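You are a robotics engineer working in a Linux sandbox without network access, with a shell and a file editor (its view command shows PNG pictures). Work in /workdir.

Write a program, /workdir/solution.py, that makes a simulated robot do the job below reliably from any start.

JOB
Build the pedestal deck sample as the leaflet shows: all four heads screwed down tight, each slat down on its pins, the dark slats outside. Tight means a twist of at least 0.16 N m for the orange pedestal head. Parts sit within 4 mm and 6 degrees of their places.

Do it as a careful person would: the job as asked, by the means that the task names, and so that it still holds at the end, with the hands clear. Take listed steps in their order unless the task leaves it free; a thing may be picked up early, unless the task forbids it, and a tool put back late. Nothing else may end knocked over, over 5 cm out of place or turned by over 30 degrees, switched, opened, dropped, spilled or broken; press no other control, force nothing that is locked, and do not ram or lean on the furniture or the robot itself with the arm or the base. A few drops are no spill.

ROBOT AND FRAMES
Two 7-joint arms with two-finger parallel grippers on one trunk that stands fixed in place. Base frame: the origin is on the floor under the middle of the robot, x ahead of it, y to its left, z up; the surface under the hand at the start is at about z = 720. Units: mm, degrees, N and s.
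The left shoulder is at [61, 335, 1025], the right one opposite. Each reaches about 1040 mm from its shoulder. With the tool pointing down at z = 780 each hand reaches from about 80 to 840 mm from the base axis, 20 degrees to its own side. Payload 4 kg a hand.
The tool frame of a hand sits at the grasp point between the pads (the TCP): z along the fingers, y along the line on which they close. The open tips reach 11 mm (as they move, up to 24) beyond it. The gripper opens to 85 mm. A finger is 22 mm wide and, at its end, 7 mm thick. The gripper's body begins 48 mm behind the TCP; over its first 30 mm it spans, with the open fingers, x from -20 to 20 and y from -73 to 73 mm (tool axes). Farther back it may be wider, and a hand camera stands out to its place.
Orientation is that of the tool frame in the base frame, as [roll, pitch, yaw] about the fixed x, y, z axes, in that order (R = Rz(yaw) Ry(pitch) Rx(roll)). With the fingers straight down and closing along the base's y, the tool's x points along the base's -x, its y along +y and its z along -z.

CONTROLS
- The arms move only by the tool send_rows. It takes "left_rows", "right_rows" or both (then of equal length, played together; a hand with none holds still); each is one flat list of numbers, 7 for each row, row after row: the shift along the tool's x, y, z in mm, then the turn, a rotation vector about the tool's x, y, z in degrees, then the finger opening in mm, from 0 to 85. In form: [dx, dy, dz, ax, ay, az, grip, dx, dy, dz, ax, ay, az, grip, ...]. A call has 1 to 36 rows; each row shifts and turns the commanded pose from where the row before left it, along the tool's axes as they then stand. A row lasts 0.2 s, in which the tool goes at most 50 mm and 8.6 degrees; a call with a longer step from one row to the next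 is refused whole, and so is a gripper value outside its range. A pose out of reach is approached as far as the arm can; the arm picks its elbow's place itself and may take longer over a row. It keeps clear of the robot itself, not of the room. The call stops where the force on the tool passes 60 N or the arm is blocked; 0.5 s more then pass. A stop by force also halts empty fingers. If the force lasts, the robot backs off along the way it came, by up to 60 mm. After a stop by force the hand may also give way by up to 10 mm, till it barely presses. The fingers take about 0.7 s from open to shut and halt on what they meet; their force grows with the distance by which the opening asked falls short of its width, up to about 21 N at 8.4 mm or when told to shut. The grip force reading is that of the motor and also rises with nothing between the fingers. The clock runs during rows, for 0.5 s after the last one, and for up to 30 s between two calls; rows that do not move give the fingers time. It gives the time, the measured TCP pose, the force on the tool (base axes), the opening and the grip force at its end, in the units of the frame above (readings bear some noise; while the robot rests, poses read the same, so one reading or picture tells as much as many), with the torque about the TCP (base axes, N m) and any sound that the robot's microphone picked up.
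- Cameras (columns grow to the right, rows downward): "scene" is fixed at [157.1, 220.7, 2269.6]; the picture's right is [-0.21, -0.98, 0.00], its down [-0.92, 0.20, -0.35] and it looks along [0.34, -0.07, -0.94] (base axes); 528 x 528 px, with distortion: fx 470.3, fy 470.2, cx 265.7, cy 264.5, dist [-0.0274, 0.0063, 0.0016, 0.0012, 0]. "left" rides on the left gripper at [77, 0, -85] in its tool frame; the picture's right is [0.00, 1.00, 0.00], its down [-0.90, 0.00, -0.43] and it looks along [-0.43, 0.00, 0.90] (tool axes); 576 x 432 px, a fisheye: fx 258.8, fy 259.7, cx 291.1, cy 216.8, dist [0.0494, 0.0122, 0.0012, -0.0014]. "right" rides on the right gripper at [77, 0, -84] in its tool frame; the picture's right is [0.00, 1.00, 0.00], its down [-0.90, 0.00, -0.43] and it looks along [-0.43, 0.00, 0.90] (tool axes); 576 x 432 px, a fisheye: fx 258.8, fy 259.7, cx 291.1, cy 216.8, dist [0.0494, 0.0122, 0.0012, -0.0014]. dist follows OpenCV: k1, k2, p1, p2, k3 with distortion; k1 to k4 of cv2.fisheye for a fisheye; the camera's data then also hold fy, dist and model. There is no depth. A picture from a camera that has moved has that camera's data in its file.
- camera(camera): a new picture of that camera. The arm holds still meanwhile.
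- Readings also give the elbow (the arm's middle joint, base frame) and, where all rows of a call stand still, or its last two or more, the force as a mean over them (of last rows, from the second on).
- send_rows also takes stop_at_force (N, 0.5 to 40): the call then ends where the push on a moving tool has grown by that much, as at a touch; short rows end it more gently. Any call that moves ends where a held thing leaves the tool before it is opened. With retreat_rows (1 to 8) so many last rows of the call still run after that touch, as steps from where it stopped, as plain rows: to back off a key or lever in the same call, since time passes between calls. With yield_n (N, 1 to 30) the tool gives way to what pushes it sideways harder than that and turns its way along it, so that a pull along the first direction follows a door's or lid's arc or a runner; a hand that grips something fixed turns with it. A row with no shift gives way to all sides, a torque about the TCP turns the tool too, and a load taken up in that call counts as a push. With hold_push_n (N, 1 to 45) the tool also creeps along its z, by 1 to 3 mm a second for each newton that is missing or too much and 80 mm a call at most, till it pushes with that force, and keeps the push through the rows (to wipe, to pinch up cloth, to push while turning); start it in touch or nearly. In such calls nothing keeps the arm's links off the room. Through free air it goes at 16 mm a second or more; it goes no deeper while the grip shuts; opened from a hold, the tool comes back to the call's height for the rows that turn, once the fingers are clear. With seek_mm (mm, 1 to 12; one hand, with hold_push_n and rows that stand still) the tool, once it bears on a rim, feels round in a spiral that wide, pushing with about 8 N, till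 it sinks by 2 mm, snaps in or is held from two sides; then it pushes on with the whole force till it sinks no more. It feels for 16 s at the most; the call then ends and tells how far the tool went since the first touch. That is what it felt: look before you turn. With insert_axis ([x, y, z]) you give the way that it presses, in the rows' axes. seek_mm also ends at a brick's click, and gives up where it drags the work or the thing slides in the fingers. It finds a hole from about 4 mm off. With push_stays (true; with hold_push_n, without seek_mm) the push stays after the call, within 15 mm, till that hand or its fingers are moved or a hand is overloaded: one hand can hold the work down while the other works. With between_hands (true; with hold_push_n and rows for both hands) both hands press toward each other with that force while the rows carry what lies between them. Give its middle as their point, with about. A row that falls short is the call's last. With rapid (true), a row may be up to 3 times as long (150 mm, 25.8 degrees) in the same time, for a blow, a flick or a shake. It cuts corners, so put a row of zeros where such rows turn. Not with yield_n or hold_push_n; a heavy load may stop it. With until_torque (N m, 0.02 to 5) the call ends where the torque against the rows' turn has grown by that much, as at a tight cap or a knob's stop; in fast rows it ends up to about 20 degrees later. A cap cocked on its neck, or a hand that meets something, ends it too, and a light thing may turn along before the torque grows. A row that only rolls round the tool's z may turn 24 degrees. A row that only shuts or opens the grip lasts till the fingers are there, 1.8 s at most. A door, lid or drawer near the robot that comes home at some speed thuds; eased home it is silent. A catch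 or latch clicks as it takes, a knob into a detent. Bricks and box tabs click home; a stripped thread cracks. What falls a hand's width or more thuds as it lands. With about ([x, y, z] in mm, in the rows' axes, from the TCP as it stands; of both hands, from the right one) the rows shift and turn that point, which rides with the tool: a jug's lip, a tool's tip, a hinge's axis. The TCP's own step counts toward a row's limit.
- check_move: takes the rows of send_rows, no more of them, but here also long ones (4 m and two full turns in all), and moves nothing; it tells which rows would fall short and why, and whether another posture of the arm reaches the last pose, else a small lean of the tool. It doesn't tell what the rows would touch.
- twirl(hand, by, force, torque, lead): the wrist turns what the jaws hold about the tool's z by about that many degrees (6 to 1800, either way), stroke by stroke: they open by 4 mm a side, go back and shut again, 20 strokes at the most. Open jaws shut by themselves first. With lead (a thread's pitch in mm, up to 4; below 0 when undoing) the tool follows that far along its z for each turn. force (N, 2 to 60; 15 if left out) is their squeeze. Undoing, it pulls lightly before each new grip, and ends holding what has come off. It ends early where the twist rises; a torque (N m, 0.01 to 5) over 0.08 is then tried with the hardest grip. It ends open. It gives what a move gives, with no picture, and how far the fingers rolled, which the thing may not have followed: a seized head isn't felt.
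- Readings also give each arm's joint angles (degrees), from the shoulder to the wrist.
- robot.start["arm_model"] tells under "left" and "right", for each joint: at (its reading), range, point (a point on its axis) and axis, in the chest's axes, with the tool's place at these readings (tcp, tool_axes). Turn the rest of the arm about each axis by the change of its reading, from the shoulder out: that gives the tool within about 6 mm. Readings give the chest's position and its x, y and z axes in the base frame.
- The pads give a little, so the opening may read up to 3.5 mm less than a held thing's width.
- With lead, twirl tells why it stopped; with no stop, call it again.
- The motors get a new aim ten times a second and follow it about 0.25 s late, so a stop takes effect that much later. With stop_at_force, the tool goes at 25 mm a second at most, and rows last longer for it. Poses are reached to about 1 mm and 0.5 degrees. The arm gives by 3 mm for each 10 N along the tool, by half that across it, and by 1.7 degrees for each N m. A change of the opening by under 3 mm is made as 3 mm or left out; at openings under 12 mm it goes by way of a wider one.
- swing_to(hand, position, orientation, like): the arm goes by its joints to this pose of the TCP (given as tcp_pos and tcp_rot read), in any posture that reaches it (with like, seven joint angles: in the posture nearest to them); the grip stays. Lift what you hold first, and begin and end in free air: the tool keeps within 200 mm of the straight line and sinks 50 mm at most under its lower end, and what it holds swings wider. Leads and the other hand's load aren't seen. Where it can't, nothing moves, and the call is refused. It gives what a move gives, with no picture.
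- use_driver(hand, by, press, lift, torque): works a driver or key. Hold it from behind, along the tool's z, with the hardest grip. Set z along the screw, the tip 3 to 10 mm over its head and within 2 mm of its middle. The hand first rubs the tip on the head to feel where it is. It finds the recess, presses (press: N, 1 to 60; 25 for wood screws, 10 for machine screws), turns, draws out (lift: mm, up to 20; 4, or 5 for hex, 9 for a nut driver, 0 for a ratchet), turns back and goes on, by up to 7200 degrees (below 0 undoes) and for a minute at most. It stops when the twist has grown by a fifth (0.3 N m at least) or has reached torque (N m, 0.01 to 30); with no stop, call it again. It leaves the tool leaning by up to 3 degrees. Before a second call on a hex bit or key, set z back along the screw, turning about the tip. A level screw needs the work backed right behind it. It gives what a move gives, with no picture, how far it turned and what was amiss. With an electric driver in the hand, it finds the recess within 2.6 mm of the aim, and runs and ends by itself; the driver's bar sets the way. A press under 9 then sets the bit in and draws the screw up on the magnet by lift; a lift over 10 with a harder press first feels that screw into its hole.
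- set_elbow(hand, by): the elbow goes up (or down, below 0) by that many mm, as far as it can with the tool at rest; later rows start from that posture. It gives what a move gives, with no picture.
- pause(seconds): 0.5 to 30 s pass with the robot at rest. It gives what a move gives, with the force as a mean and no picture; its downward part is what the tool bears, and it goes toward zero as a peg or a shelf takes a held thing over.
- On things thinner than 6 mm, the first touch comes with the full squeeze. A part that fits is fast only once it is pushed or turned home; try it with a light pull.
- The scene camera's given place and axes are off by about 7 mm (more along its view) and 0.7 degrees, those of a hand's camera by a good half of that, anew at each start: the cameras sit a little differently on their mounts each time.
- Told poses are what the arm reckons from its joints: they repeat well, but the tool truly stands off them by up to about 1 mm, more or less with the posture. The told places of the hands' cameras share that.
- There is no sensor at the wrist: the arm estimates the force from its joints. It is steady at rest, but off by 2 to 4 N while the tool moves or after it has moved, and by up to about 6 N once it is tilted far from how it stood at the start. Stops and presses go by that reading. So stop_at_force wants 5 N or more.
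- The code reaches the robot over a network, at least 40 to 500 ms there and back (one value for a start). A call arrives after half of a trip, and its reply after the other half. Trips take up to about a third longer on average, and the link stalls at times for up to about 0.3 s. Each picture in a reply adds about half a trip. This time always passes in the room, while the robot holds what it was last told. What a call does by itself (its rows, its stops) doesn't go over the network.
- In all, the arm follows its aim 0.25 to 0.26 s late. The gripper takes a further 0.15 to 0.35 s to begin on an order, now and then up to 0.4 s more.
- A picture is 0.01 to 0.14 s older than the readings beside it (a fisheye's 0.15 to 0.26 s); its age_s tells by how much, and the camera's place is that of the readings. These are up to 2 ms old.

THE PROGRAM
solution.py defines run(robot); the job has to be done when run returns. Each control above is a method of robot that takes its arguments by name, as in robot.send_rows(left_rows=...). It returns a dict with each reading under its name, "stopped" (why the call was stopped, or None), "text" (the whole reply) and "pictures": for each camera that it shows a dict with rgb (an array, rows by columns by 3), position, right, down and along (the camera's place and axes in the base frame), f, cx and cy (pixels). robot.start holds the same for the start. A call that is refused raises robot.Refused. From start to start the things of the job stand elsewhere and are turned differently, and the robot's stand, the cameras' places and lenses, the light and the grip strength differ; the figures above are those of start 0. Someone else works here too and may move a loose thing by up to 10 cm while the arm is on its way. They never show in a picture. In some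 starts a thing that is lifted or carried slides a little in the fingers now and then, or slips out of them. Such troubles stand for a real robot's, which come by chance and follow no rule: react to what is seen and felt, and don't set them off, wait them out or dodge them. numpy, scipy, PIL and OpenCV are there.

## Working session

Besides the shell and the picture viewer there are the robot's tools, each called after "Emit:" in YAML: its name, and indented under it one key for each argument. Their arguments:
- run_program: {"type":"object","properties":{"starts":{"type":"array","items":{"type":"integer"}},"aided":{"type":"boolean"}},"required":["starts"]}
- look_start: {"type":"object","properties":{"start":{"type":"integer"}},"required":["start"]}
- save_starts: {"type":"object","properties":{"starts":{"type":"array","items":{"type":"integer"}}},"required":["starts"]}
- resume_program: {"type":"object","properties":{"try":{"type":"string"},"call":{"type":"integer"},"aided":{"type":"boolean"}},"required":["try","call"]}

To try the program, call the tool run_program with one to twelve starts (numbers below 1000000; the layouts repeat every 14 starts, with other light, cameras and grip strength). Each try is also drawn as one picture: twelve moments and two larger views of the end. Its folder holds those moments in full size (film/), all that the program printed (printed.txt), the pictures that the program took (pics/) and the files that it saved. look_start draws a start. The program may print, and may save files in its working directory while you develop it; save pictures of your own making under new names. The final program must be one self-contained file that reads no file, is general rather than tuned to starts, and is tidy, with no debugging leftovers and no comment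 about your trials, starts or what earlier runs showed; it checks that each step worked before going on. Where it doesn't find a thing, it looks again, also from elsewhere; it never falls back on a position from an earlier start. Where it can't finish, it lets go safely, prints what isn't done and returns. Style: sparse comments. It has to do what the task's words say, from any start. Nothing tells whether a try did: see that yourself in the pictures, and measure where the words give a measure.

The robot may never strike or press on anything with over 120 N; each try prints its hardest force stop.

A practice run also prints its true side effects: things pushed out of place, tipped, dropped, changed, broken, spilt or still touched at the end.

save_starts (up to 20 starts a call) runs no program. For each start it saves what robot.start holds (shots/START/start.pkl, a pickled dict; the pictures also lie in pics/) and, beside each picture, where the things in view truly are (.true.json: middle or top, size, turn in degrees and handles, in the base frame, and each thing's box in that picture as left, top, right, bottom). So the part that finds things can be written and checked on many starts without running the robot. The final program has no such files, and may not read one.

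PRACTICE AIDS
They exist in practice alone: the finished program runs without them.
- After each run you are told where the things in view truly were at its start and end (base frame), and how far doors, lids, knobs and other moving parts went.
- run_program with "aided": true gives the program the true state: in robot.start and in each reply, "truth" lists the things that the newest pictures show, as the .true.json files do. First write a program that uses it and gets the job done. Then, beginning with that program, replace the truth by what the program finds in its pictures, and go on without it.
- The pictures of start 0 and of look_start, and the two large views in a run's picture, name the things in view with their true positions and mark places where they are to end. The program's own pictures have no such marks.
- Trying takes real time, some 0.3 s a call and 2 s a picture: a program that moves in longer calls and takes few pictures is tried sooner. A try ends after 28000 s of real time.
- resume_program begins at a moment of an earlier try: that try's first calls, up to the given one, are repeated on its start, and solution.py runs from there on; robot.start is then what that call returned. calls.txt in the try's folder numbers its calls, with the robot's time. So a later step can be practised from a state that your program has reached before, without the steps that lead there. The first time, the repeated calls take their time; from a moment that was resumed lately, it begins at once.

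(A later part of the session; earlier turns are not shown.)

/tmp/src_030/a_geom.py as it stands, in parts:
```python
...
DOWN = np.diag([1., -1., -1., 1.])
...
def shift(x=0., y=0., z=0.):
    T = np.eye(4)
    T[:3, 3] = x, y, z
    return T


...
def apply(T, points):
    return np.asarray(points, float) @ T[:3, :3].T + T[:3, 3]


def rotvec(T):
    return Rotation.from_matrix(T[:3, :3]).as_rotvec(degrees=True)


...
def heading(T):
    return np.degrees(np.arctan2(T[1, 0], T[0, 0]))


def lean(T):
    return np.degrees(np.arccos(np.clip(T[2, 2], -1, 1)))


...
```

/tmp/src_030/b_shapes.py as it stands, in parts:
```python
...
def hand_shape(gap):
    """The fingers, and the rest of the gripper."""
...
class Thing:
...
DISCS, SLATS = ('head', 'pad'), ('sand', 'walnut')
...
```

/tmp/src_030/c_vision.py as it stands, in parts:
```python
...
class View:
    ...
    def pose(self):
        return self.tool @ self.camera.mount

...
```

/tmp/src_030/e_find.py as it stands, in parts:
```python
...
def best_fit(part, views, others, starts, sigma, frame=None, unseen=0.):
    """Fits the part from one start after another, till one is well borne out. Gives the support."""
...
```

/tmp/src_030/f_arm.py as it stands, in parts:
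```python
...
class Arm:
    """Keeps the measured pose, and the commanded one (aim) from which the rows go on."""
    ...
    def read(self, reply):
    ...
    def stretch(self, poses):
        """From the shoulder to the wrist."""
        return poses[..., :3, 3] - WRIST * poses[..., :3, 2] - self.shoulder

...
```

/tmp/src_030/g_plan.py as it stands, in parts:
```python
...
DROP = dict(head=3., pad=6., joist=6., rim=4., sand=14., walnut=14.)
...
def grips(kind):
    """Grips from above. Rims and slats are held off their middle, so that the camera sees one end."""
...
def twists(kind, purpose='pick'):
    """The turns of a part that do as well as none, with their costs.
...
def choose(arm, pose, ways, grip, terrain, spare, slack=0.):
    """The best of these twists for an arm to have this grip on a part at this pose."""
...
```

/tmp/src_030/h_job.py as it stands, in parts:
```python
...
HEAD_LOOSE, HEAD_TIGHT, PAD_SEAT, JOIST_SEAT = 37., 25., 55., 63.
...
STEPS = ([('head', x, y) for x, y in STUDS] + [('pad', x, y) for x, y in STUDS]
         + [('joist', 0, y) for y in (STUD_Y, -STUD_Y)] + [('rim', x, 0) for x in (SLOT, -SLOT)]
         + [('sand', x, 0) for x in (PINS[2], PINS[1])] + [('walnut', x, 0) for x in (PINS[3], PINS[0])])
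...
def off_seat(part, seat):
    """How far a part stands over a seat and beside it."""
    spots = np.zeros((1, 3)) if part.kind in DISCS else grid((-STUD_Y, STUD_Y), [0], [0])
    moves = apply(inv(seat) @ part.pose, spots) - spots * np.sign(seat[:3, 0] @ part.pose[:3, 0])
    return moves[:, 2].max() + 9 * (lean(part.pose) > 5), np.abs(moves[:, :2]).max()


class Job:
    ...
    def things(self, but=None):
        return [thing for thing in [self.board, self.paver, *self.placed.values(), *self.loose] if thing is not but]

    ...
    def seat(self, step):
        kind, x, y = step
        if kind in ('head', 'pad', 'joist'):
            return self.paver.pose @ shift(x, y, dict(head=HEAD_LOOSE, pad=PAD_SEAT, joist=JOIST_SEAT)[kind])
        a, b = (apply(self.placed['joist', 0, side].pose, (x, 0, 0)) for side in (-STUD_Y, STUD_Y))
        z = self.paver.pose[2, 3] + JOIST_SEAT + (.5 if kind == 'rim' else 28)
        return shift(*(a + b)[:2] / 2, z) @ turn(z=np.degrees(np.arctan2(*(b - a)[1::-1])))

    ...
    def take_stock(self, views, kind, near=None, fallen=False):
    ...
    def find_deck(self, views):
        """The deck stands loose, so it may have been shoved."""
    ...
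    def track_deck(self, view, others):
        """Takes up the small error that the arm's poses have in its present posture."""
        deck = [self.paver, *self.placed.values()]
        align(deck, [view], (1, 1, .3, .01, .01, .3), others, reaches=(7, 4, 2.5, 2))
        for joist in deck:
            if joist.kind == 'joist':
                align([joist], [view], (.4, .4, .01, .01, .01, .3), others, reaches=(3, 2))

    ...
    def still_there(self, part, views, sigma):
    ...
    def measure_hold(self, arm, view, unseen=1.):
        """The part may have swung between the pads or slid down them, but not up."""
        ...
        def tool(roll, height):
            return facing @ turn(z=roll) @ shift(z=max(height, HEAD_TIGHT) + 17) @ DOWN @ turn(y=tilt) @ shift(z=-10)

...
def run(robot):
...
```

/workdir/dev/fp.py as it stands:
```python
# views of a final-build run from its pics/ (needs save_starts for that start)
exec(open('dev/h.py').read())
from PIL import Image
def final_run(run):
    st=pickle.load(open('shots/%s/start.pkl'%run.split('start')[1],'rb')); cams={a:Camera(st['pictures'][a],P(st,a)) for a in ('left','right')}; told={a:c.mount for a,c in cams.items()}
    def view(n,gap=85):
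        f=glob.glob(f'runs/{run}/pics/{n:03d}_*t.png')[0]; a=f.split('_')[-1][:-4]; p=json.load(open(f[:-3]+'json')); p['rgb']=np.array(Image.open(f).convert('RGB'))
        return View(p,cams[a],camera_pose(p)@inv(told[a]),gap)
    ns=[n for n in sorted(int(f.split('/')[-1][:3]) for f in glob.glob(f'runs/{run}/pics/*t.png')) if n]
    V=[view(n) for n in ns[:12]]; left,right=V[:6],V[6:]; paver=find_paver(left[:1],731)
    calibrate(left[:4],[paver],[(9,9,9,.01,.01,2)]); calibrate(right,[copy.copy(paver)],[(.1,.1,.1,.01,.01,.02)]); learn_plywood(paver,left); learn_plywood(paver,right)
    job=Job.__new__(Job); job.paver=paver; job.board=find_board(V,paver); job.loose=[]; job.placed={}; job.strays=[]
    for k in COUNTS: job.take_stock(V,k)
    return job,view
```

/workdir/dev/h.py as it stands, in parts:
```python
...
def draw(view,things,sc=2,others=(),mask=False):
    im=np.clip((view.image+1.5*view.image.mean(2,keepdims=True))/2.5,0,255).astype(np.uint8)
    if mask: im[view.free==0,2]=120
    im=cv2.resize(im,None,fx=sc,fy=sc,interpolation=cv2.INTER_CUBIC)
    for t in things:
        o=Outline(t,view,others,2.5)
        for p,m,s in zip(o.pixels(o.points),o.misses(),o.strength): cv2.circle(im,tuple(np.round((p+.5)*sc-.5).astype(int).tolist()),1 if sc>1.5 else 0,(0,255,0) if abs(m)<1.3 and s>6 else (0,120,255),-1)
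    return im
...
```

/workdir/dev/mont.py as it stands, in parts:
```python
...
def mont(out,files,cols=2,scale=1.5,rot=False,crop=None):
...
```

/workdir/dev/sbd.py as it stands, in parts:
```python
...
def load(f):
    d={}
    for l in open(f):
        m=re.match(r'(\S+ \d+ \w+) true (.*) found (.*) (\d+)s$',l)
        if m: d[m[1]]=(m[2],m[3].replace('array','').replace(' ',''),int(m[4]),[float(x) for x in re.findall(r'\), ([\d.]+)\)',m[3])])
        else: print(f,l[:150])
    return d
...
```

```bash
cd /workdir; sed -n 1290,1420p solution.py; sed -n 425,470p runs/030_start126/calls.txt | tr '\n' ';'
```

```text
    def __init__(self, robot):
        self.robot = robot
        self.arms = self.left, self.right = Arm(robot, 'left'), Arm(robot, 'right')
        self.board = self.paver = self.room = None
        self.loose, self.placed, self.lost, self.racks, self.strays = [], {}, [], [], []
        self.todo, self.pushes, self.dragged = list(STEPS), collections.Counter(), []

    # ------------------------------------------------------------ what is where

    def things(self, but=None):
        return [thing for thing in [self.board, self.paver, *self.placed.values(), *self.loose] if thing is not but]

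    def terrain(self, but=None):
        return Terrain(self.things(but) + self.racks + [self.room])

    def seat(self, step):
        kind, x, y = step
        if kind in ('head', 'pad', 'joist'):
            return self.paver.pose @ shift(x, y, dict(head=HEAD_LOOSE, pad=PAD_SEAT, joist=JOIST_SEAT)[kind])
        a, b = (apply(self.placed['joist', 0, side].pose, (x, 0, 0)) for side in (-STUD_Y, STUD_Y))
        z = self.paver.pose[2, 3] + JOIST_SEAT + (.5 if kind == 'rim' else 28)
        return shift(*(a + b)[:2] / 2, z) @ turn(z=np.degrees(np.arctan2(*(b - a)[1::-1])))

    def free_seats(self, kind):
        """The seats that a part of this kind could fall into now."""
        todo = [step for step in STEPS if step not in self.placed]
        kinds = SLATS if kind in SLATS else [kind]
        return [self.seat(step) for step in todo if step[0] in kinds and todo[0][0] in kinds]

    def survey(self):
        views = [arm.first_view for arm in self.arms]
        for y in (200, 450, -50, None):
            self.paver = find_paver(views, TABLE + BOARD[2])
            if self.paver:
                break
            if y is None:
                raise Trouble('the paver was not found')
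            self.left.move(self.left.vantage((680, y, TABLE), -90, 260))
            views = [self.left.look()]
        views = {arm: [] for arm in self.arms}
        for arm in self.arms:
            for pose in self.stations(arm):
                arm.move(pose)
                views[arm].append(arm.look())
            arm.move(arm.rest)
            arm.posture = arm.joints
        left, right = views.values()
        calibrate(left[:4], [self.paver], [(9, 9, 9, .01, .01, 2)])
        calibrate(right, [copy.copy(self.paver)], [(.1, .1, .1, .01, .01, .02)])
        learn_plywood(self.paver, left)
        learn_plywood(self.paver, right)
        self.board = find_board(left + right, self.paver)
        self.room = Thing('room', self.board.pose)
        calibrate(right, [copy.copy(self.paver), copy.copy(self.board)],
                  [(1, 1, .7, .01, .01, .2), (1.5, 3, .7, .01, .01, .2)])
        for kind in COUNTS:
            self.take_stock(left + right, kind)
        for kind in COUNTS:
            self.search(kind)
        self.racks = [Thing('rack', part.pose) for part in self.loose if part.kind == 'rim']

    def stations(self, arm):
        return [arm.vantage(apply(self.paver.pose, (x, y, 0)), *way) for x, y, *way in STATIONS[arm.name]]

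    def missing(self, kind):
        return COUNTS[kind] - sum(thing.kind == kind for thing in self.things())

    def take_stock(self, views, kind, near=None, fallen=False):
        table = apply(self.board.pose, grid((-215, 370), (-640, 630), (-2, 190)))
        low, high = table.min(0), table.max(0)
        if near is not None:
            span = 190 if kind in DISCS else 290
            low, high = (np.clip(np.clip(near, low, high) + side, low, high) for side in (-span, span))
        if self.missing(kind) and fallen:
            found = seek_fallen(kind, self.missing(kind), views, self.things(), low, high, self.free_seats(kind))
            self.loose += found
            self.strays += found
        elif self.missing(kind):
            self.loose += seek(kind, self.missing(kind), views, self.things(), low, high)

    def look_from(self, arm, poses):
        views, arm.grip = [], OPEN
        room, points = Terrain([self.board, self.room]), np.vstack(hand_points(85, 85))
        for pose in poses:
            inward = unit((self.board.pose[:3, 3] - pose[:3, 3]) * [1, 1, 0])
            options = np.array([arm.drawn_in(shift(*inward * by) @ pose) for by in range(0, 400, 15)])
            self.travel(arm, options[(room.rise(options, points, 20) < 0).argmax()])
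            views.append(arm.look())
        return views

    def search_near(self, kind, near):
        near = np.r_[near[:2], self.paver.pose[2, 3]]
        arm = min(self.arms, key=lambda a: np.linalg.norm(a.shoulder - near) + 150 * (apart(a.pose, a.rest) < 10))
        views = self.look_from(arm, [arm.vantage(near, roll, 180 if kind in DISCS else 220, 0, aside)
                                     for roll, aside in ((-100, 35), (0, 0), (100, 35))])
        if by_deck := np.linalg.norm(near - self.paver.pose[:3, 3]) < 260:
            self.find_deck(views)
        doubtful = [part for part in self.loose
                    if np.linalg.norm(part.middle - near) < 200 and not self.still_there(part, views, 3)]
        self.loose = [part for part in self.loose if part not in doubtful]
        self.take_stock(views, kind, near, True)
        for part in doubtful:
            if part.kind != kind and not self.still_there(part, views, 3):
                self.take_stock(views, part.kind, part.middle, True)
            if self.missing(part.kind) and not overlaps(part, self.loose):
                self.loose.append(part)
        if by_deck and not any(map(self.missing, COUNTS)):
            self.check_deck(views)
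        return views

    def search(self, kind, near=None):
        """Looks for missing parts round where one was last, then over the whole table, then bit by bit."""
        views = [] if near is None else self.search_near(kind, near)
        if self.missing(kind):
            for arm in self.arms:
                views += self.look_from(arm, [arm.drawn_in(raised(pose, 30)) for pose in self.stations(arm)[1:]])
            self.take_stock(views, kind, None, True)
        for point in apply(self.board.pose, grid([70], (-200, 200, -450, 450), [0])):
            if self.missing(kind):
                self.search_near(kind, point)

    def lose(self, part):
        self.loose = [other for other in self.loose if other is not part]
        self.lost.append(part)

    def find_deck(self, views):
        """The deck stands loose, so it may have been shoved."""
        deck, sigma = [self.paver, *self.placed.values()], (4, 4, .2, .01, .01, 1.5)
        align(deck, views, sigma, self.things())
        merit = edge_support(self.paver, views, deck).min()
        if merit < .55 and (paver := find_paver(views, self.paver.pose[2, 3])):
425 1067.4 s send_rows;426 1069.3 s send_rows;427 1072.4 s send_rows;428 1073.9 s send_rows;429 1075.7 s send_rows;430 1076.0 s camera;431 1079.8 s send_rows;432 1080.1 s camera;433 1084.1 s send_rows;434 1084.5 s camera;435 1116.8 s send_rows;436 1118.6 s send_rows;437 1121.8 s send_rows;438 1123.2 s send_rows;439 1125.0 s send_rows;440 1125.3 s camera;441 1129.1 s send_rows;442 1129.4 s camera;443 1133.2 s send_rows;444 1133.5 s camera;445 1164.8 s send_rows;446 1166.7 s send_rows;447 1169.8 s send_rows;448 1171.3 s send_rows;449 1173.0 s send_rows;450 1173.3 s camera;451 1177.2 s send_rows;452 1177.5 s camera;453 1181.3 s send_rows;454 1181.7 s camera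;455 1186.5 s send_rows;456 1188.3 s send_rows;457 1192.7 s send_rows;458 1194.8 s send_rows;459 1196.0 s send_rows;460 1197.7 s send_rows;461 1201.5 s send_rows;462 1201.9 s camera;463 1205.8 s send_rows;464 1206.2 s camera;465 1210.0 s send_rows;466 1210.4 s camera;467 1240.8 s send_rows;468 1242.8 s send_rows;469 1245.7 s send_rows;470 1247.1 s send_rows;
```

```bash
cd /workdir; cat > /tmp/r1.py <<'E'
exec(open('dev/fp.py').read())
job,view=final_run('030_start126')
print('paver',job.paver.pose[:3,3],heading(job.paver.pose),'board',job.board.pose[:3,3])
job.loose=[p for p in job.loose if p.kind in SLATS]
for step in STEPS:
    if step[0]=='rim': break
    job.placed[step]=Thing(step[0],job.seat(step) if step[0]!='head' else job.paver.pose@shift(*step[1:],HEAD_TIGHT))
print(step,JOIST_SEAT)
for n,g in ((469,12),(471,12)):
    job.track_deck(view(n,g),job.things())
for n,g in ((478,28),(594,70)):
    v=view(n,g); seat=job.seat(step); part=Thing('rim',seat); others=job.things()
    job.track_deck(v,others+[part]); seat=job.seat(step)
    m=best_fit(part,[v],others,[seat@shift(z=z) for z in (0,5,11)],(1.5,1,3,3,2,1))
    d=inv(seat)@part.pose
    print(n,'paver',job.paver.pose[:3,3],'merit',m,off_seat(part,seat),d[:3,3],rotvec(d),'tool',v.tool[:3,3],rotvec(v.tool@DOWN), 'tipz',apply(v.tool, hand_shape(0)[0].corners)[:, 2].min()-50, 'top',seat[2,3]+47)
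for ns in ((484,486,488),(495,497,499),(505,508,510),(518,520,522),(529,531,533),(584,586,588)):
    V=[view(n) for n in ns]; job.find_deck(V); seat=job.seat(step); part=Thing('rim',seat); others=job.things()
    m=best_fit(part,V,others,[seat@shift(z=z) for z in (0,5,11)],(2,2,3,3,3,1)); d=inv(seat)@part.pose
    print(ns,'paver',job.paver.pose[:3,3],'merit',round(m,2),off_seat(part,seat),d[:3,3],rotvec(d))
import inspect as I
print(I.getsource(off_seat))
E
python3 /tmp/r1.py
```

```text
paver [686.63 182.48 731.09] 0.07379139970296356 board [667.16 181.14 720.09]
('rim', 114.0, 0) 63.0
478 paver [685.57 182.03 731.61] merit 0.7917806272913607 (np.float64(5.136226808882065), np.float64(1.319345086575865)) [ 1.31 -1.09  4.04] [2.79 0.74 0.03] tool [731.56 157.9  909.92] [ -5.09 -17.58 -90.39] tipz 832.8628246299795 top 842.1075870026744
594 paver [685.51 181.95 731.53] merit 0.8006758526099799 (np.float64(1.2797567750165282), np.float64(0.662704348237483)) [0.66 0.31 0.71] [-0.85  0.38  0.15] tool [730.58 184.98 911.15] [  6.21  -9.05 -90.05] tipz 835.6064649063153 top 842.0347935455359
(484, 486, 488) paver [686.22 181.71 731.48] merit 0.87 (np.float64(12.492090917734421), np.float64(4.125957361571551)) [ 4.13  0.25 12.13] [-0.46  0.25  0.07]
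(495, 497, 499) paver [685.96 181.84 731.37] merit 0.91 (np.float64(12.709423034649785), np.float64(4.197092206208097)) [ 4.2   0.   12.33] [-0.47  0.25  0.01]
(505, 508, 510) paver [686.17 181.93 731.23] merit 0.87 (np.float64(12.838738878690549), np.float64(4.60817663987703)) [ 4.61  0.06 12.46] [-0.48  0.25  0.09]
(518, 520, 522) paver [685.84 181.86 731.27] merit 0.88 (np.float64(12.874084069169006), np.float64(3.9779692068424737)) [ 3.98  1.08 12.53] [-0.41  0.23  0.23]
(529, 531, 533) paver [685.98 181.74 731.19] merit 0.89 (np.float64(12.625078898177366), np.float64(3.967788786013429)) [ 3.97  0.66 12.34] [-0.47  0.19  0.02]
(584, 586, 588) paver [685.86 181.88 731.25] merit 0.93 (np.float64(1.3757727932325603), np.float64(0.6169934252411079)) [0.25 0.45 1.09] [-0.48  0.19  0.11]
def off_seat(part, seat):
    """How far a part stands over a seat and beside it."""
    spots = np.zeros((1, 3)) if part.kind in DISCS else grid((-STUD_Y, STUD_Y), [0], [0])
    moves = apply(inv(seat) @ part.pose, spots) - spots * np.sign(seat[:3, 0] @ part.pose[:3, 0])
    return moves[:, 2].max() + 9 * (lean(part.pose) > 5), np.abs(moves[:, :2]).max()
```

```bash
cd /workdir; cat runs/030_start130/printed.txt; ls runs/030_start130/pics/*.png | sed 's/.*\///;s/.png//;s/_left/L/;s/_right/R/' | tr '\n' ' '; echo; sed -n 1130,1290p solution.py; grep -n "def best_fit" -A22 solution.py
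```

```text
Trouble: a head left the fingers.
Trouble: a head is not where it was.
Trouble: a rim does not sit right.
Trouble: a rim does not sit right.
Trouble: a rim lies awkwardly.
Trouble: a walnut left the fingers.
Trouble: a sand left the fingers.
The deck sample is built.
000L 000R 000_scene 002L 005L 007L 010L 012L 015L 019R 021R 024R 026R 028R 031R 035L 037L 043L 045L 048L 051L 053L 059L 065L 121L 125R 127R 131R 139L 142L 146L 151L 195L 198R 201R 205R 212L 215L 217L 219L 221L 223L 228L 233L 275L 278R 280R 284R 292L 294L 298L 303L 344L 347L 349L 353L 357L 361L 365L 369L 373L 379L 382R 384R 388R 395L 397L 402L 407L 410R 412R 416R 423L 426L 430L 434L 438L 442L 446L 450L 455L 458R 461R 465R 472L 474L 478L 482L 486L 491L 494L 496L 500L 502L 508L 510L 512L 516L 522L 524L 526L 531L 533L 535L 539L 543L 547L 551L 555L 557L 559L 566L 573L 575L 577L 583L 586L 588L 595L 597L 599L 606L 608L 610L 614L 620L 622L 624L 629L 631L 633L 636L 638L 642L 648L 650L 655L 657L 659L 661L 663L 668L 677L 679L 681L 685L 694L 696L 698L 702L 712L 714L 716L 720L 729L 
    """Grips from straight above on a part that offers no pair of faces."""
    skin, found = part.skin(3.), []
    places = grid(range(0, 360, 15), [0]) if part.kind in DISCS else grid((0, 180), (-50, 0, 50))
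    for yaw, x in places:
        frame = shift(*part.middle) @ turn(z=heading(part.pose) + yaw) @ shift(x)
        points = apply(inv(frame), skin)
        points = points[np.abs(points[:, 0]) < 8]
        if len(points):
            a, b = (points[side * points[:, 1] > (side * points[:, 1]).max() - 1.5].mean(0) for side in (-1, 1))
            width, skew = round(np.ptp(points[:, 1])), np.linalg.norm((b - a)[::2])
            if skew < .5 * width < 35:
                found += jaws(width, inv(part.pose) @ frame @ shift(*(a + b) / 2), (-20, 0, 20, 40), 8, 7, skew / 5)
    return found


def quarter(grip):
    """From which side a bar is held: 0 from above, 2 from below."""
    return round(np.arctan2(grip.pose[1, 2], -grip.pose[2, 2]) * 2 / np.pi) % 4


@functools.lru_cache(None)
def hand_points(width, opening):
    """Points on the fingers and on the rest of the hand, over their way from one gap to another."""
    shapes = [hand_shape(gap) for gap in sorted({width, (width + opening) // 2, opening})]
    fingers = np.vstack([shape[0].skin(4.) for shape in shapes])
    mounts = Solid().box((55, 100), (-20, 20), (-125, -75)).box((-65, -40), (-25, 25), (-160, -95))
    mounts.box((0, 95), (-48, 48), (-175, -145)).piece(np.vstack([ring(42, -100, 8), ring(60, -330, 8)]))
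    mounts.piece(np.vstack([ring(76, -290, 12), ring(76, -330, 12)]))
    return fingers[fingers[:, 2] > -8], np.vstack([shapes[-1][1].skin(12.), mounts.skin(18.)])


def cheapest(options):
    return min(options, key=lambda option: option.cost, default=Choice())


@functools.lru_cache(None)
def twists(kind, purpose='pick'):
    """The turns of a part that do as well as none, with their costs.

    Rims and slats may lean as they enter their seats, which brings the far ones into reach.
    A disc may be set down on its edge and tips flat; a bar may be set down on any side.
    """
    (width, height), leans = SECTIONS[kind], [(np.eye(4), 0)]
    if purpose == 'seat' and kind in ('rim', *SLATS):
        leans = [(about((0, 0, 14 * (kind == 'rim')), turn(x=a)), abs(a) / 2) for a in range(-19, 20)]
    elif purpose == 'rest' and kind in DISCS:
        leans = [(about((np.sign(a) * width / 2, 0, 0), turn(y=a)), bool(a) + abs(a) / 10) for a in range(-40, 41, 10)]
        leans += [(shift(z=width / 2) @ turn(y=a) @ shift(z=-height / 2), 12) for a in (-88, 88)]
    elif purpose == 'rest':
        leans = [(shift(z=(width if a % 180 else height) / 2) @ turn(x=a) @ shift(z=-height / 2), 0)
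                 for a in range(0, 360, 90)]
    yaws = range(0, 360, 15 if kind in DISCS else 180)
    return tuple(map(np.array, zip(*((turn(z=yaw) @ pose, cost) for yaw in yaws for pose, cost in leans))))


def twists_as_held(kind, grip):
    """Ways to set a part down however it is held."""
    turns = []
    for yaw, tilt in grid(range(0, 360, 30 if kind in DISCS else 180), (0, 15, 30)):
        pose = turn(z=yaw) @ DOWN @ turn(y=tilt) @ inv(grip.pose)
        corners = apply(pose, SHAPES[kind].corners)
        turns.append(shift(*-(corners.min(0) + corners.max(0))[:2] / 2, -corners[:, 2].min()) @ pose)
    return np.array(turns), 15.


def choose(arm, pose, ways, grip, terrain, spare, slack=0.):
    """The best of these twists for an arm to have this grip on a part at this pose."""
    turns, costs = ways
    tools = pose @ turns @ grip.pose

    def unlike(other):
        return (3 - np.einsum('ij,nij->n', other[:3, :3], tools[:, :3, :3])).clip(0)

    costs = costs + grip.cost + arm.strain(tools, slack) + unlike(arm.pose) ** .25 * (.8 if arm.load else .1)
    for failed in arm.failed_picks:
        costs += 4 * np.exp(-5 * unlike(failed) - ((tools[:, :3, 3] - failed[:3, 3]) ** 2).sum(1) / 600)
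    able = np.isfinite(costs)
    if not able.any():
        return Choice()
    tools, (fingers, body) = tools[able], hand_points(grip.width, grip.opening)
    rise = np.maximum(terrain.rise(tools, fingers, 1) + .7, terrain.rise(tools, body, 9) + 5).clip(min=0)
    tight = terrain.rise(tools, fingers, 5) > rise + 2
    costs = np.where(rise <= spare, costs[able] + 2 * (rise / spare) ** 2 + tight, np.inf)
    best = costs.argmin()
    return Choice(costs[best], grip, turns[able][best], rise[best])


def choose_pick(arm, kind, pose, terrain, onward):
    """The best pick, where onward lists the grips that will do, each with the cost of what follows."""
    best = Choice()
    for extra, grip in sorted(onward, key=lambda item: item[0]):
        if extra + grip.cost < best.cost:
            choice = choose(arm, pose, twists(kind), grip, terrain, grip.spare)
            best = cheapest([best, choice._replace(cost=choice.cost + extra)])
    return best


def landing(kind, spot, twist):
    """Where a part comes to rest that is let go in this way."""
    return spot if kind in DISCS and lean(twist) < 60 else spot @ twist


def free_spots(kind, board, terrain, arms, start):
    """Places on the board for a part, with their costs, the clearest and handiest for these arms first."""
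    cells = grid(*(spread(35 - size / 2, size / 2 - 35, 18) for size in BOARD[:2]), [BOARD[2]])
    yaws = (0,) if kind in DISCS else (0, 60, 90, 120)
    spots = np.array([board.pose @ shift(*cell) @ turn(z=yaw) for cell in cells for yaw in yaws])
    skin = SHAPES['head' if kind in DISCS else 'walnut'].skin(8.)
    rise, cramped, close = (terrain.rise(spots, skin[skin[:, 2] < 1], margin).clip(0) for margin in (2, 9, 25))
    spots[:, 2, 3] += rise
    on_board = np.abs(inv(board.pose) @ spots)
    extent = on_board[:, :2, 3] + np.maximum(80, on_board[:, :2, 0] * 130 * (kind not in DISCS))
    overhang = (extent - BOARD[:2] / 2).max(1).clip(0)
    costs = np.linalg.norm(spots[:, :3, 3] - start, axis=1) / 300 + overhang / 50 + 5 * (overhang > 45)
    costs += 1.5 * (close > .5) + 10 * (cramped > .5) + 15 * (rise > .5) + rise / 3
    for arm in arms:
        costs += np.maximum(0, np.linalg.norm((spots[:, :3, 3] - arm.shoulder)[:, :2], axis=1) - 700) / 70
    for _ in range(16):
        best = costs.argmin()
        yield costs[best], spots[best]
        alike = (np.abs(spots - spots[best]) * [100, 100, 100, 1]).max((1, 2)) < 40
        costs[alike] = np.inf


# ---------------------------------------------------------------- the job

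TABLE = 720.
LEAD = 4.
STALL_TORQUE = .34
# Heights of the parts' undersides over that of the paver.
HEAD_LOOSE, HEAD_TIGHT, PAD_SEAT, JOIST_SEAT = 37., 25., 55., 63.
STUDS = [(x, y) for x in (STUD_X, -STUD_X) for y in (STUD_Y, -STUD_Y)]
STEPS = ([('head', x, y) for x, y in STUDS] + [('pad', x, y) for x, y in STUDS]
         + [('joist', 0, y) for y in (STUD_Y, -STUD_Y)] + [('rim', x, 0) for x in (SLOT, -SLOT)]
         + [('sand', x, 0) for x in (PINS[2], PINS[1])] + [('walnut', x, 0) for x in (PINS[3], PINS[0])])
# Where each arm looks from: the point in the paver's frame, the wrist's roll, the height and the tilt.
STATIONS = dict(left=[(0, 0, -135, 170, 0), (0, 0, -55, 150, -15), (0, 0, 35, 150, 10), (0, 0, 125, 150, -20),
                      (-15, 330, 80, 210, 0), (-15, 490, 0, 190, 0)],
                right=[(-20, -430, 150, 210, 0), (0, -450, 70, 200, 0), (40, -430, -10, 200, 0),
                       (-40, -460, -90, 200, 0), (-20, -210, -100, 180, 0), (-40, -120, -25, 170, 0)])


def raised(pose, by):
    return shift(z=by) @ pose


def backed_off(tool, by):
    """Up by so much, in the plane between the pads."""
    way = UP - tool[2, 1] * tool[:3, 1]
    return shift(*way * by / way[2]) @ tool


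def off_seat(part, seat):
    """How far a part stands over a seat and beside it."""
    spots = np.zeros((1, 3)) if part.kind in DISCS else grid((-STUD_Y, STUD_Y), [0], [0])
    moves = apply(inv(seat) @ part.pose, spots) - spots * np.sign(seat[:3, 0] @ part.pose[:3, 0])
    return moves[:, 2].max() + 9 * (lean(part.pose) > 5), np.abs(moves[:, :2]).max()


class Job:
    def __init__(self, robot):
819:def best_fit(part, views, others, starts, sigma, frame=None, unseen=0.):
820-    """Fits the part from one start after another, till one is well borne out. Gives the support."""
821-    results = []
822-    for part.pose in starts:
823-        align([part], views, sigma, others, frame)
824-        merit = support(part, views, others) - .03 if results else support(part, views, others, unseen)
825-        results.append((merit, part.pose))
826-        if merit > SURE:
827-            break
828-    merit, part.pose = max(results, key=lambda result: result[0])
829-    tell_sides(part, views)
830-    return merit
831-
832-
833-def polish(part, merit, views, others):
834-    """Tries other leans on a part whose fit leaves doubt. Gives the support."""
835-    views = best_views(part, views)
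836-    while merit < SURE:
837-        leans = np.vstack([ring(20, 0, 6), ring(45, 0, 8), ring(80, 0, 8)])
838-        if part.kind not in DISCS:
839-            leans = np.outer(sorted(range(-165, 181, 15), key=abs)[:12 if part.kind in SLATS else 24], part.pose[:3, 0])
840-        trial, starts = copy.copy(part), [about(part.middle, turn(*by)) @ part.pose for by in leans]
841-        better = best_fit(trial, views, others, starts, (4, 4, 4, 6, 6, 6), shift(*part.middle))
```

```bash
cd /workdir; cat > /tmp/r2.py <<'E'
exec(open('dev/fp.py').read())
def prep(run):
    job,view=final_run(run)
    st=pickle.load(open('shots/%s/start.pkl'%run.split('start')[1],'rb'))
    class R: start=st
    job.arms=job.left,job.right=Arm(R,'left'),Arm(R,'right'); job.room=Thing('room',job.board.pose); job.racks=[]
    job.rims=[p for p in job.loose if p.kind=='rim']
    job.loose=[p for p in job.loose if p.kind in SLATS]
    for step in STEPS:
        if step[0]=='rim': break
        job.placed[step]=Thing(step[0],job.seat(step) if step[0]!='head' else job.paver.pose@shift(*step[1:],HEAD_TIGHT))
    return job,view,step
E
cat > /tmp/r3.py <<'E'
exec(open('/tmp/r2.py').read())
job,view,step=prep('030_start126')
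ims=[]
part=min(job.rims,key=lambda p:np.linalg.norm(p.middle-view(465).tool[:3,3]))
job.loose+=job.rims
for n,s in ((463,3),(465,1)):
    v=view(n,28); print(job.still_there(part,[v],s),part.pose[:3,3],rotvec(part.pose)); 
hold=inv(v.tool)@part.pose; print('grip',inv(hold)[:3,3],rotvec(inv(hold)@DOWN))
arm=job.left; arm.load=part; arm.hold=hold; arm.gap=11
for n in (469,471):
    v=view(n,11); arm.pose=v.tool; part.pose=arm.pose@arm.hold
    ims.append(draw(v,[part],2))
    job.measure_hold(arm,v,0); job.track_deck(v,job.things()); seat=job.seat(step)
    print(n,'grip',inv(arm.hold)[:3,3],rotvec(inv(arm.hold)@DOWN),'in seat',(inv(seat)@part.pose)[:3,3],rotvec(inv(seat)@part.pose),'seat',seat[:3,3],[j.pose[:3,3] for j in job.placed.values() if j.kind=='joist'])
    ims.append(draw(v,[part]+[j for j in job.placed.values() if j.kind=='joist']+[job.paver],2,job.things()))
mont('/tmp/m1.png',ims,cols=4,scale=1,crop=(400,60,900,864))
job.loose.remove(part); arm.load=None
V=[view(n) for n in (505,508,510)]; job.find_deck(V); job.take_stock(V,'rim',seat[:3,3],True); part=job.loose[-1]; seat=job.seat(step)
print('seat',seat[:3,3],[j.pose[:3,3] for j in job.placed.values() if j.kind=='joist'])
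print(part.kind,part.pose[:3,3],rotvec(part.pose),off_seat(part,seat))
terrain=job.terrain(part)
for grip in grips('rim'):
    a=choose(arm,seat,twists('rim','seat'),grip,terrain,DROP['rim']); b=choose(arm,part.pose,twists('rim'),grip,terrain,grip.spare)
    print(grip.pose[:3,3],rotvec(grip.pose@DOWN),grip.opening,round(a.cost,1),a.twist is not None and lean(a.twist),b.cost,np.linalg.norm(arm.stretch(part.pose@twists('rim')[0]@grip.pose),axis=1))
E
python3 /tmp/r3.py
```

```text
True [666.5  688.07 730.85] [ 0.05 -0.05 -0.  ]
True [666.47 688.07 730.72] [-0.12  0.01 -0.22]
grip [26.95  0.76 47.03] [ -0.12 -14.97   0.19]
469 grip [24.22  0.4  47.05] [ -0.03 -17.39   0.08] in seat [ 0.71  0.52 37.48] [   3.85   -9.6  -179.64] seat [799.98 182.15 795.18] [array([685.79, 267.37, 794.68]), array([686.17,  97.1 , 794.68])]
471 grip [23.7   0.39 47.21] [ -0.02 -17.85   0.12] in seat [ 4.41 -0.05 31.11] [ -6.29   9.53 179.59] seat [800.29 182.   795.41] [array([686.  , 267.26, 794.91]), array([686.59,  96.98, 794.92])]
seat [800.54 182.13 794.97] [array([686.12, 267.22, 794.47]), array([686.96,  96.94, 794.47])]
rim [800.46 186.5  807.32] [-0.19  0.19 90.38] (np.float64(12.714426230465817), np.float64(4.368880071235822))
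[35.09  0.   48.29] [ 0.  22.5  0. ] 28 4.3 4.999999999999992 inf [748.6  806.81]
[35.09  0.   48.29] [ 0.  22.5  0. ] 19 5.1 4.999999999999992 inf [748.6  806.81]
[33.44  0.   48.85] [ 0. 15.  0.] 28 3.9 4.999999999999992 inf [751.57 794.87]
[33.44  0.   48.85] [ 0. 15.  0.] 19 4.7 4.999999999999992 inf [751.57 794.87]
[31.74  0.   49.19] [0.  7.5 0. ] 28 4.1 6.000000000000026 inf [756.03 783.66]
[31.74  0.   49.19] [0.  7.5 0. ] 19 4.9 6.000000000000026 inf [756.03 783.66]
[30.   0.  49.3] [0. 0. 0.] 28 4.6 7.000000000000024 inf [761.88 773.41]
[30.   0.  49.3] [0. 0. 0.] 19 5.4 7.000000000000024 inf [761.88 773.41]
[28.26  0.   49.19] [ 0.  -7.5  0. ] 28 4.9 7.999999999999981 inf [769.01 764.34]
[28.26  0.   49.19] [ 0.  -7.5  0. ] 19 5.7 7.999999999999981 inf [769.01 764.34]
[26.56  0.   48.85] [  0. -15.   0.] 28 4.2 6.000000000000026 inf [777.24 756.65]
[26.56  0.   48.85] [  0. -15.   0.] 19 5.0 6.000000000000026 inf [777.24 756.65]
[24.91  0.   48.29] [  0.  -22.5   0. ] 28 4.2 4.999999999999992 inf [786.4  750.51]
[24.91  0.   48.29] [  0.  -22.5   0. ] 19 5.0 4.999999999999992 inf [786.4  750.51]
[23.35  0.   47.52] [  0. -30.   0.] 28 4.8 4.999999999999992 inf [796.32 746.08]
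[23.35  0.   47.52] [  0. -30.   0.] 19 5.6 4.999999999999992 inf [796.32 746.08]
[21.9   0.   46.55] [  0.  -37.5   0. ] 28 5.2 4.000000000000042 inf [806.79 743.44]
[21.9   0.   46.55] [  0.  -37.5   0. ] 19 6.0 4.000000000000042 inf [806.79 743.44]
[ 5.09  0.   48.29] [ 0.  22.5  0. ] 28 5.8 4.999999999999992 inf [748.96 796.11]
[ 5.09  0.   48.29] [ 0.  22.5  0. ] 19 6.6 4.999999999999992 inf [748.96 796.11]
[ 3.44  0.   48.85] [ 0. 15.  0.] 28 5.9 6.000000000000026 inf [753.51 785.53]
[ 3.44  0.   48.85] [ 0. 15.  0.] 19 6.7 6.000000000000026 inf [753.51 785.53]
[ 1.74  0.   49.19] [0.  7.5 0. ] 28 6.1 7.000000000000024 inf [759.6  775.79]
[ 1.74  0.   49.19] [0.  7.5 0. ] 19 6.9 7.000000000000024 inf [759.6  775.79]
[ 0.   0.  49.3] [0. 0. 0.] 28 6.4 7.999999999999981 inf [767.08 767.08]
[ 0.   0.  49.3] [0. 0. 0.] 19 7.2 7.999999999999981 inf [767.08 767.08]
[-1.74  0.   49.19] [ 0.  -7.5  0. ] 28 5.9 7.000000000000024 inf [775.79 759.6 ]
[-1.74  0.   49.19] [ 0.  -7.5  0. ] 19 6.7 7.000000000000024 inf [775.79 759.6 ]
[-3.44  0.   48.85] [  0. -15.   0.] 28 5.6 6.000000000000026 inf [785.53 753.51]
[-3.44  0.   48.85] [  0. -15.   0.] 19 6.4 6.000000000000026 inf [785.53 753.51]
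[-5.09  0.   48.29] [  0.  -22.5   0. ] 28 5.7 4.999999999999992 inf [796.11 748.96]
[-5.09  0.   48.29] [  0.  -22.5   0. ] 19 6.5 4.999999999999992 inf [796.11 748.96]
[-6.65  0.   47.52] [  0. -30.   0.] 28 6.3 4.999999999999992 inf [807.31 746.03]
[-6.65  0.   47.52] [  0. -30.   0.] 19 7.1 4.999999999999992 inf [807.31 746.03]
[-8.1   0.   46.55] [  0.  -37.5   0. ] 28 7.1 4.999999999999992 inf [818.93 744.82]
[-8.1   0.   46.55] [  0.  -37.5   0. ] 19 7.9 4.999999999999992 inf [818.93 744.82]
```

View /tmp/m1.png

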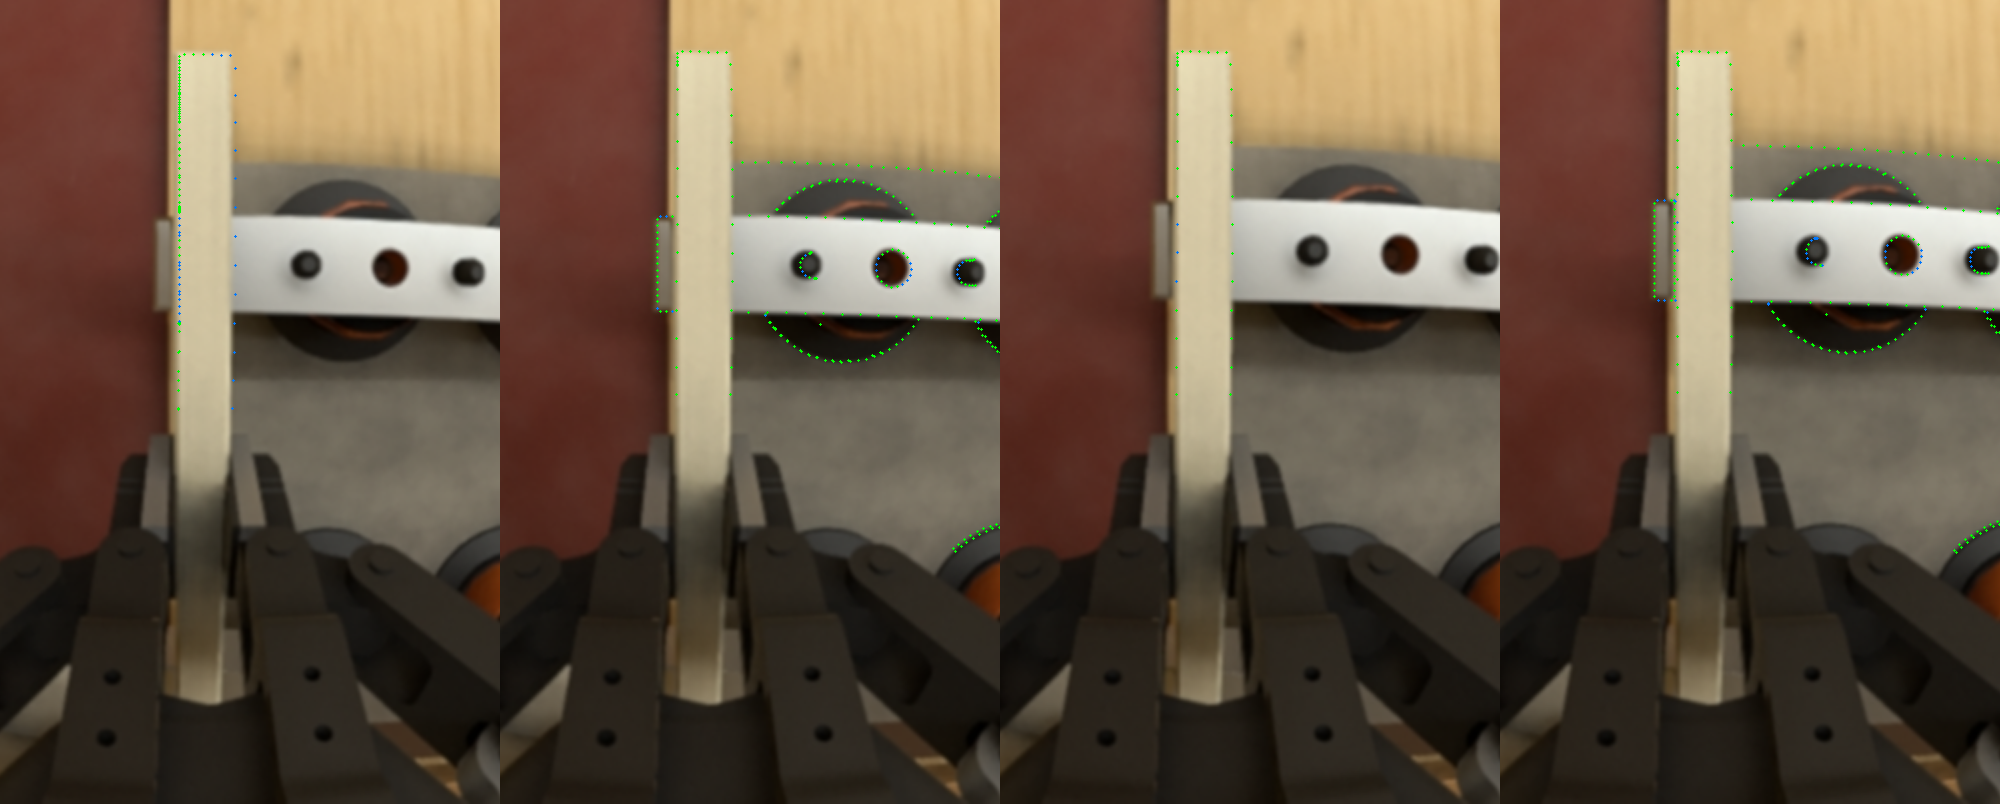

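```bash
cd /workdir; cat > /tmp/r4.py <<'E'
exec(open('/tmp/r2.py').read())
for run,ins,trip in (('030_start126',(469,471),((529,531,533),(539,541,543),(552,554,556),(562,565,567),(573,575,577),(584,586,588))),('030_start130',(539,543,547,551,555,557,559),((573,575,577),(583,586,588),(595,597,599)))):
    job,view,step=prep(run)
    for n in ins:
        v=view(n,11); job.track_deck(v,job.things()); d=inv(job.seat(step))@v.tool; print(n,'tool in seat',d[:3,3],'pads',apply(d,(0,0,16)),'pitch',np.degrees(np.arcsin(d[0,2])),'roll',np.degrees(np.arcsin(d[1,2])))
    for ns in trip:
        V=[view(n) for n in ns]; job.find_deck(V); seat=job.seat(step); part=Thing('rim',seat); others=job.things()
        m=best_fit(part,V,others,[seat@shift(z=z) for z in (0,5,11)],(2,2,3,3,3,1)); d=inv(seat)@part.pose
        print(ns,'paver',job.paver.pose[:3,3],'merit',round(m,2),d[:3,3],rotvec(d))
p='runs/030_start130/pics/%03d_left.png'
mont('/tmp/m1.png',[p%n for n in (535,539,543,547,551,555,557,559)],cols=8,scale=1.2,crop=(200,0,400,432))
E
python3 /tmp/r4.py; ls runs/*/cases.pkl | sed 's/_start.*//' | uniq -c; cat src/z_debug.py | head -90
```

```text
469 tool in seat [-25.51   5.07  83.22] pads [-29.63   3.43  67.85] pitch -14.94190394877981 roll -5.869386075329177
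471 tool in seat [-22.53   4.51  76.32] pads [-26.36   2.89  60.87] pitch -13.853711643647053 roll -5.826299011487627
(529, 531, 533) paver [686.22 181.65 731.44] merit 0.88 [ 3.66  0.48 12.09] [-0.47  0.19 -0.01]
(539, 541, 543) paver [686.25 181.87 731.53] merit 0.9 [ 3.65  1.07 12.07] [-0.4   0.26  0.2 ]
(552, 554, 556) paver [686.06 181.74 731.42] merit 0.93 [ 3.44  1.02 11.96] [-0.54  0.17  0.21]
(562, 565, 567) paver [686.04 181.63 731.45] merit 0.91 [ 3.44  0.34 12.35] [-0.47  0.27 -0.02]
(573, 575, 577) paver [686.2  181.74 731.54] merit 0.89 [ 3.34  0.52 12.52] [-0.61  0.32 -0.1 ]
(584, 586, 588) paver [686.12 181.78 731.42] merit 0.94 [-0.03  0.32  0.96] [-0.44  0.16  0.09]
539 tool in seat [30.16 -0.74 96.29] pads [29.68 -3.05 80.47] pitch -1.7264508938540262 roll -8.315733337144144
543 tool in seat [31.58  7.03 81.35] pads [31.24  5.39 65.44] pitch -1.212687320082894 roll -5.862515854868767
547 tool in seat [32.6   6.65 82.41] pads [32.17  4.95 66.51] pitch -1.5408776521167211 roll -6.102332792886496
551 tool in seat [32.95  6.9  83.14] pads [32.58  5.23 67.24] pitch -1.3258401015141819 roll -5.989274894279936
555 tool in seat [35.46  7.77 81.14] pads [35.14  6.19 65.22] pitch -1.137987687331068 roll -5.68245492109498
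557 tool in seat [29.59  7.46 81.56] pads [30.56  5.6  65.7 ] pitch 3.4993931623024372 roll -6.665044523513507
559 tool in seat [31.19  5.65 80.79] pads [31.13  3.83 64.89] pitch -0.20908153959218798 roll -6.525018774135766
(573, 575, 577) paver [686.76 185.16 729.88] merit 0.62 [-3.18 -0.5  13.34] [-0.44  0.54 -0.32]
(583, 586, 588) paver [686.63 185.05 729.74] merit 0.39 [-1.55 -0.46  9.65] [-0.42 -0.08 -0.57]
(595, 597, 599) paver [687.03 185.38 730.16] merit 0.73 [ 1.3  -0.74  1.29] [-0.28  0.38 -0.47]
      4 runs/010
      4 runs/012
      1 runs/013
     12 runs/014
      8 runs/015
     10 runs/016
     10 runs/017
     10 runs/021


# ---------------------------------------------------------------- development only
import pickle, time, traceback, base64
np.set_printoptions(precision=2, suppress=True, linewidth=200)
SNAP = None
HOOK = None
MODES = []
class Rec:
    def __init__(s, r):
        s.r = r; s.start = r.start; s.f = open('rec.pkl', 'wb'); s.put('start', {}, r.start); s.Refused = r.Refused; s.n = 0; s.clock = 0; s.last = r.start; s.truth = []
    def put(s, *a): pickle.dump(a, s.f); s.f.flush()
    def __getattr__(s, n):
        def f(**k):
            s.n += 1
            try: o = getattr(s.r, n)(**k)
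            except s.Refused as e: s.put(n, k, {'refused': str(e)}); raise
            s.put(n, k, o); s.clock = o.get('clock', s.clock); s.last = o
            if n == 'camera': s.truth = o.get('truth') or []
            return o
        return f
def snapshot(job):
    st = {k: v for k, v in ROB.start.items() if k not in ('pictures', 'text', 'truth')}
    st['pictures'] = {c: {k: v for k, v in p.items() if k != 'rgb'} for c, p in ROB.start['pictures'].items()}
    T = lambda t: (t.kind, t.pose.tolist())
    return dict(start=st, paver=T(job.paver), board=T(job.board), loose=[T(t) for t in job.loose], racks=[T(t) for t in job.racks], placed={k: T(t) for k, t in job.placed.items()}, lost=[T(t) for t in job.lost],
                arms=[(a.aim.tolist(), a.grip, a.camera.mount.tolist(), a.camera.plywood.tolist()) for a in job.arms])
def restore(job, S):
    T = lambda t: Thing(t[0], np.array(t[1]))
    job.paver, job.board = T(S['paver']), T(S['board']); job.room = Thing('room', job.board.pose)
    job.loose, job.racks, job.lost = ([T(t) for t in S[k]] for k in ('loose', 'racks', 'lost')); job.placed = {k: T(t) for k, t in S['placed'].items()}
    for a, (f, g, m, p) in zip(job.arms, S['arms']): a.aim, a.grip, a.camera.mount, a.camera.plywood = np.array(f), g, np.array(m), np.array(p)
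_run = run
def run(robot):
    global ROB, RNG
    ROB = robot if hasattr(type(robot), 'replay') else Rec(robot)
    RNG = np.random.default_rng(int(abs(robot.start['pictures']['left']['cx'] * 1000 + robot.start['left_tcp_pos'][0] * 10)) if not SNAP else 1)
    if MODES: INJECT.update(MODES[RNG.integers(len(MODES))]); print('practice drops', INJECT)
    if SNAP:
        S = pickle.loads(base64.b64decode(SNAP)); ROB.start = S['start']; del STEPS[:STEPS.index(S['step'])]
        for p in ROB.start['pictures'].values(): p['rgb'] = np.zeros((432, 576, 3))
        if S.get('count'): del STEPS[S['count']:]
        def survey(job):
            restore(job, S); r = ROB.pause(seconds=.5)
            for a in job.arms: a.read(r)
            if HOOK: HOOK(job)
        Job.survey = survey
    try: _run(ROB)
    except RuntimeError as e: print(e)
    except Exception: print(traceback.format_exc()[-700:])
    print('END clock', ROB.clock, 'cpu', round(time.process_time()))
DBG = open('dbg.txt', 'w')
def log(*a): print('#%d t%.0f' % (ROB.n, ROB.clock), *a, flush=True, file=DBG)
NAMES = {'black': 'pad', 'orang': 'head', 'alumi': 'joist', 'ivory': 'rim', 'sand ': 'sand', 'walnu': 'walnut', 'pedes': 'paver'}
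def err(t):
    c = apply(t.pose, (t.solid.low + t.solid.high) / 2); s = '%s at %s yaw %.1f lean %.1f' % (t.kind, c.round(1), heading(t.pose), lean(t.pose))
    tr = ROB.truth['things'] if isinstance(ROB.truth, dict) else ROB.truth
    same = [x for x in tr if NAMES.get(x['name'][:5]) == t.kind]
    if not same: return s
    x = min(same, key=lambda x: np.linalg.norm(x['centre'] - c))
    return s + ' | err %s yaw %.1f tilt %s' % ((c - x['centre']).round(1), 0 if t.kind in DISCS else wrap(heading(t.pose) - x['yaw'] - 90 * (t.kind == 'joist'), 180), x['tilt'])
_send = Arm.send
INJECT = {}; LEFT = 0; COUNT = None; LIMIT = 2300
def send(self, poses, **o):
    global COUNT, LEFT
    if ROB.clock > LIMIT: raise RuntimeError('time')
    if self.load and COUNT is not None:
        if COUNT < len(poses):
            way = [self.aim, *poses[:COUNT + 3]][:37]; part = self.load; k = COUNT; COUNT = None; LEFT -= 1
            rows = [round(float(v), 5) for i, (a, b) in enumerate(zip(way, way[1:])) for T in [inv(a) @ b] for v in (*T[:3, 3], *rotvec(T), 0 if i < k else self.width + 6)]
            self.read(ROB.send_rows(**{self.name + '_rows': rows}, **o)); self.aim = self.pose; self.load = None; self.grip = round(self.width + 6)
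            log('INJECTED', part.kind, part.middle.round()); raise Slipped(part)
        COUNT -= len(poses)
    r = _send(self, poses, **o); L = ROB.last
    sound = [l for l in L.get('text', '').split('\n') if 'sound' in l.lower() or 'heard' in l.lower()]
    log('   ', self.name[0], len(poses), 'to', poses[-1][:3, 3].round(1), 'err', (self.pose[:3, 3] - poses[-1][:3, 3]).round(1), np.linalg.norm(rotvec(inv(self.pose) @ poses[-1])).round(1),
        'gap', self.gap, 'F', L[self.name + '_wrist_force'], 'j', np.round(L[self.name + '_joint angles']).astype(int)[[2, 3, 5, 6]], 'T' if 'until_torque' in o else 't', self.twist, *(['STOP', r[11:70]] if r else []), *sound)
    return r
Arm.send = send
def wrapm(cls, name, after):
    old = getattr(cls, name)
    def f(self, *a, **k):
        try: r = old(self, *a, **k)
        except Trouble as e:
            if not hasattr(e, 'logged'): log('!!', name, e); e.logged = 1
            raise
        if after: log(' ', name, after(self, r, *a))
        return r
    setattr(cls, name, f)
_bf = best_fit
```

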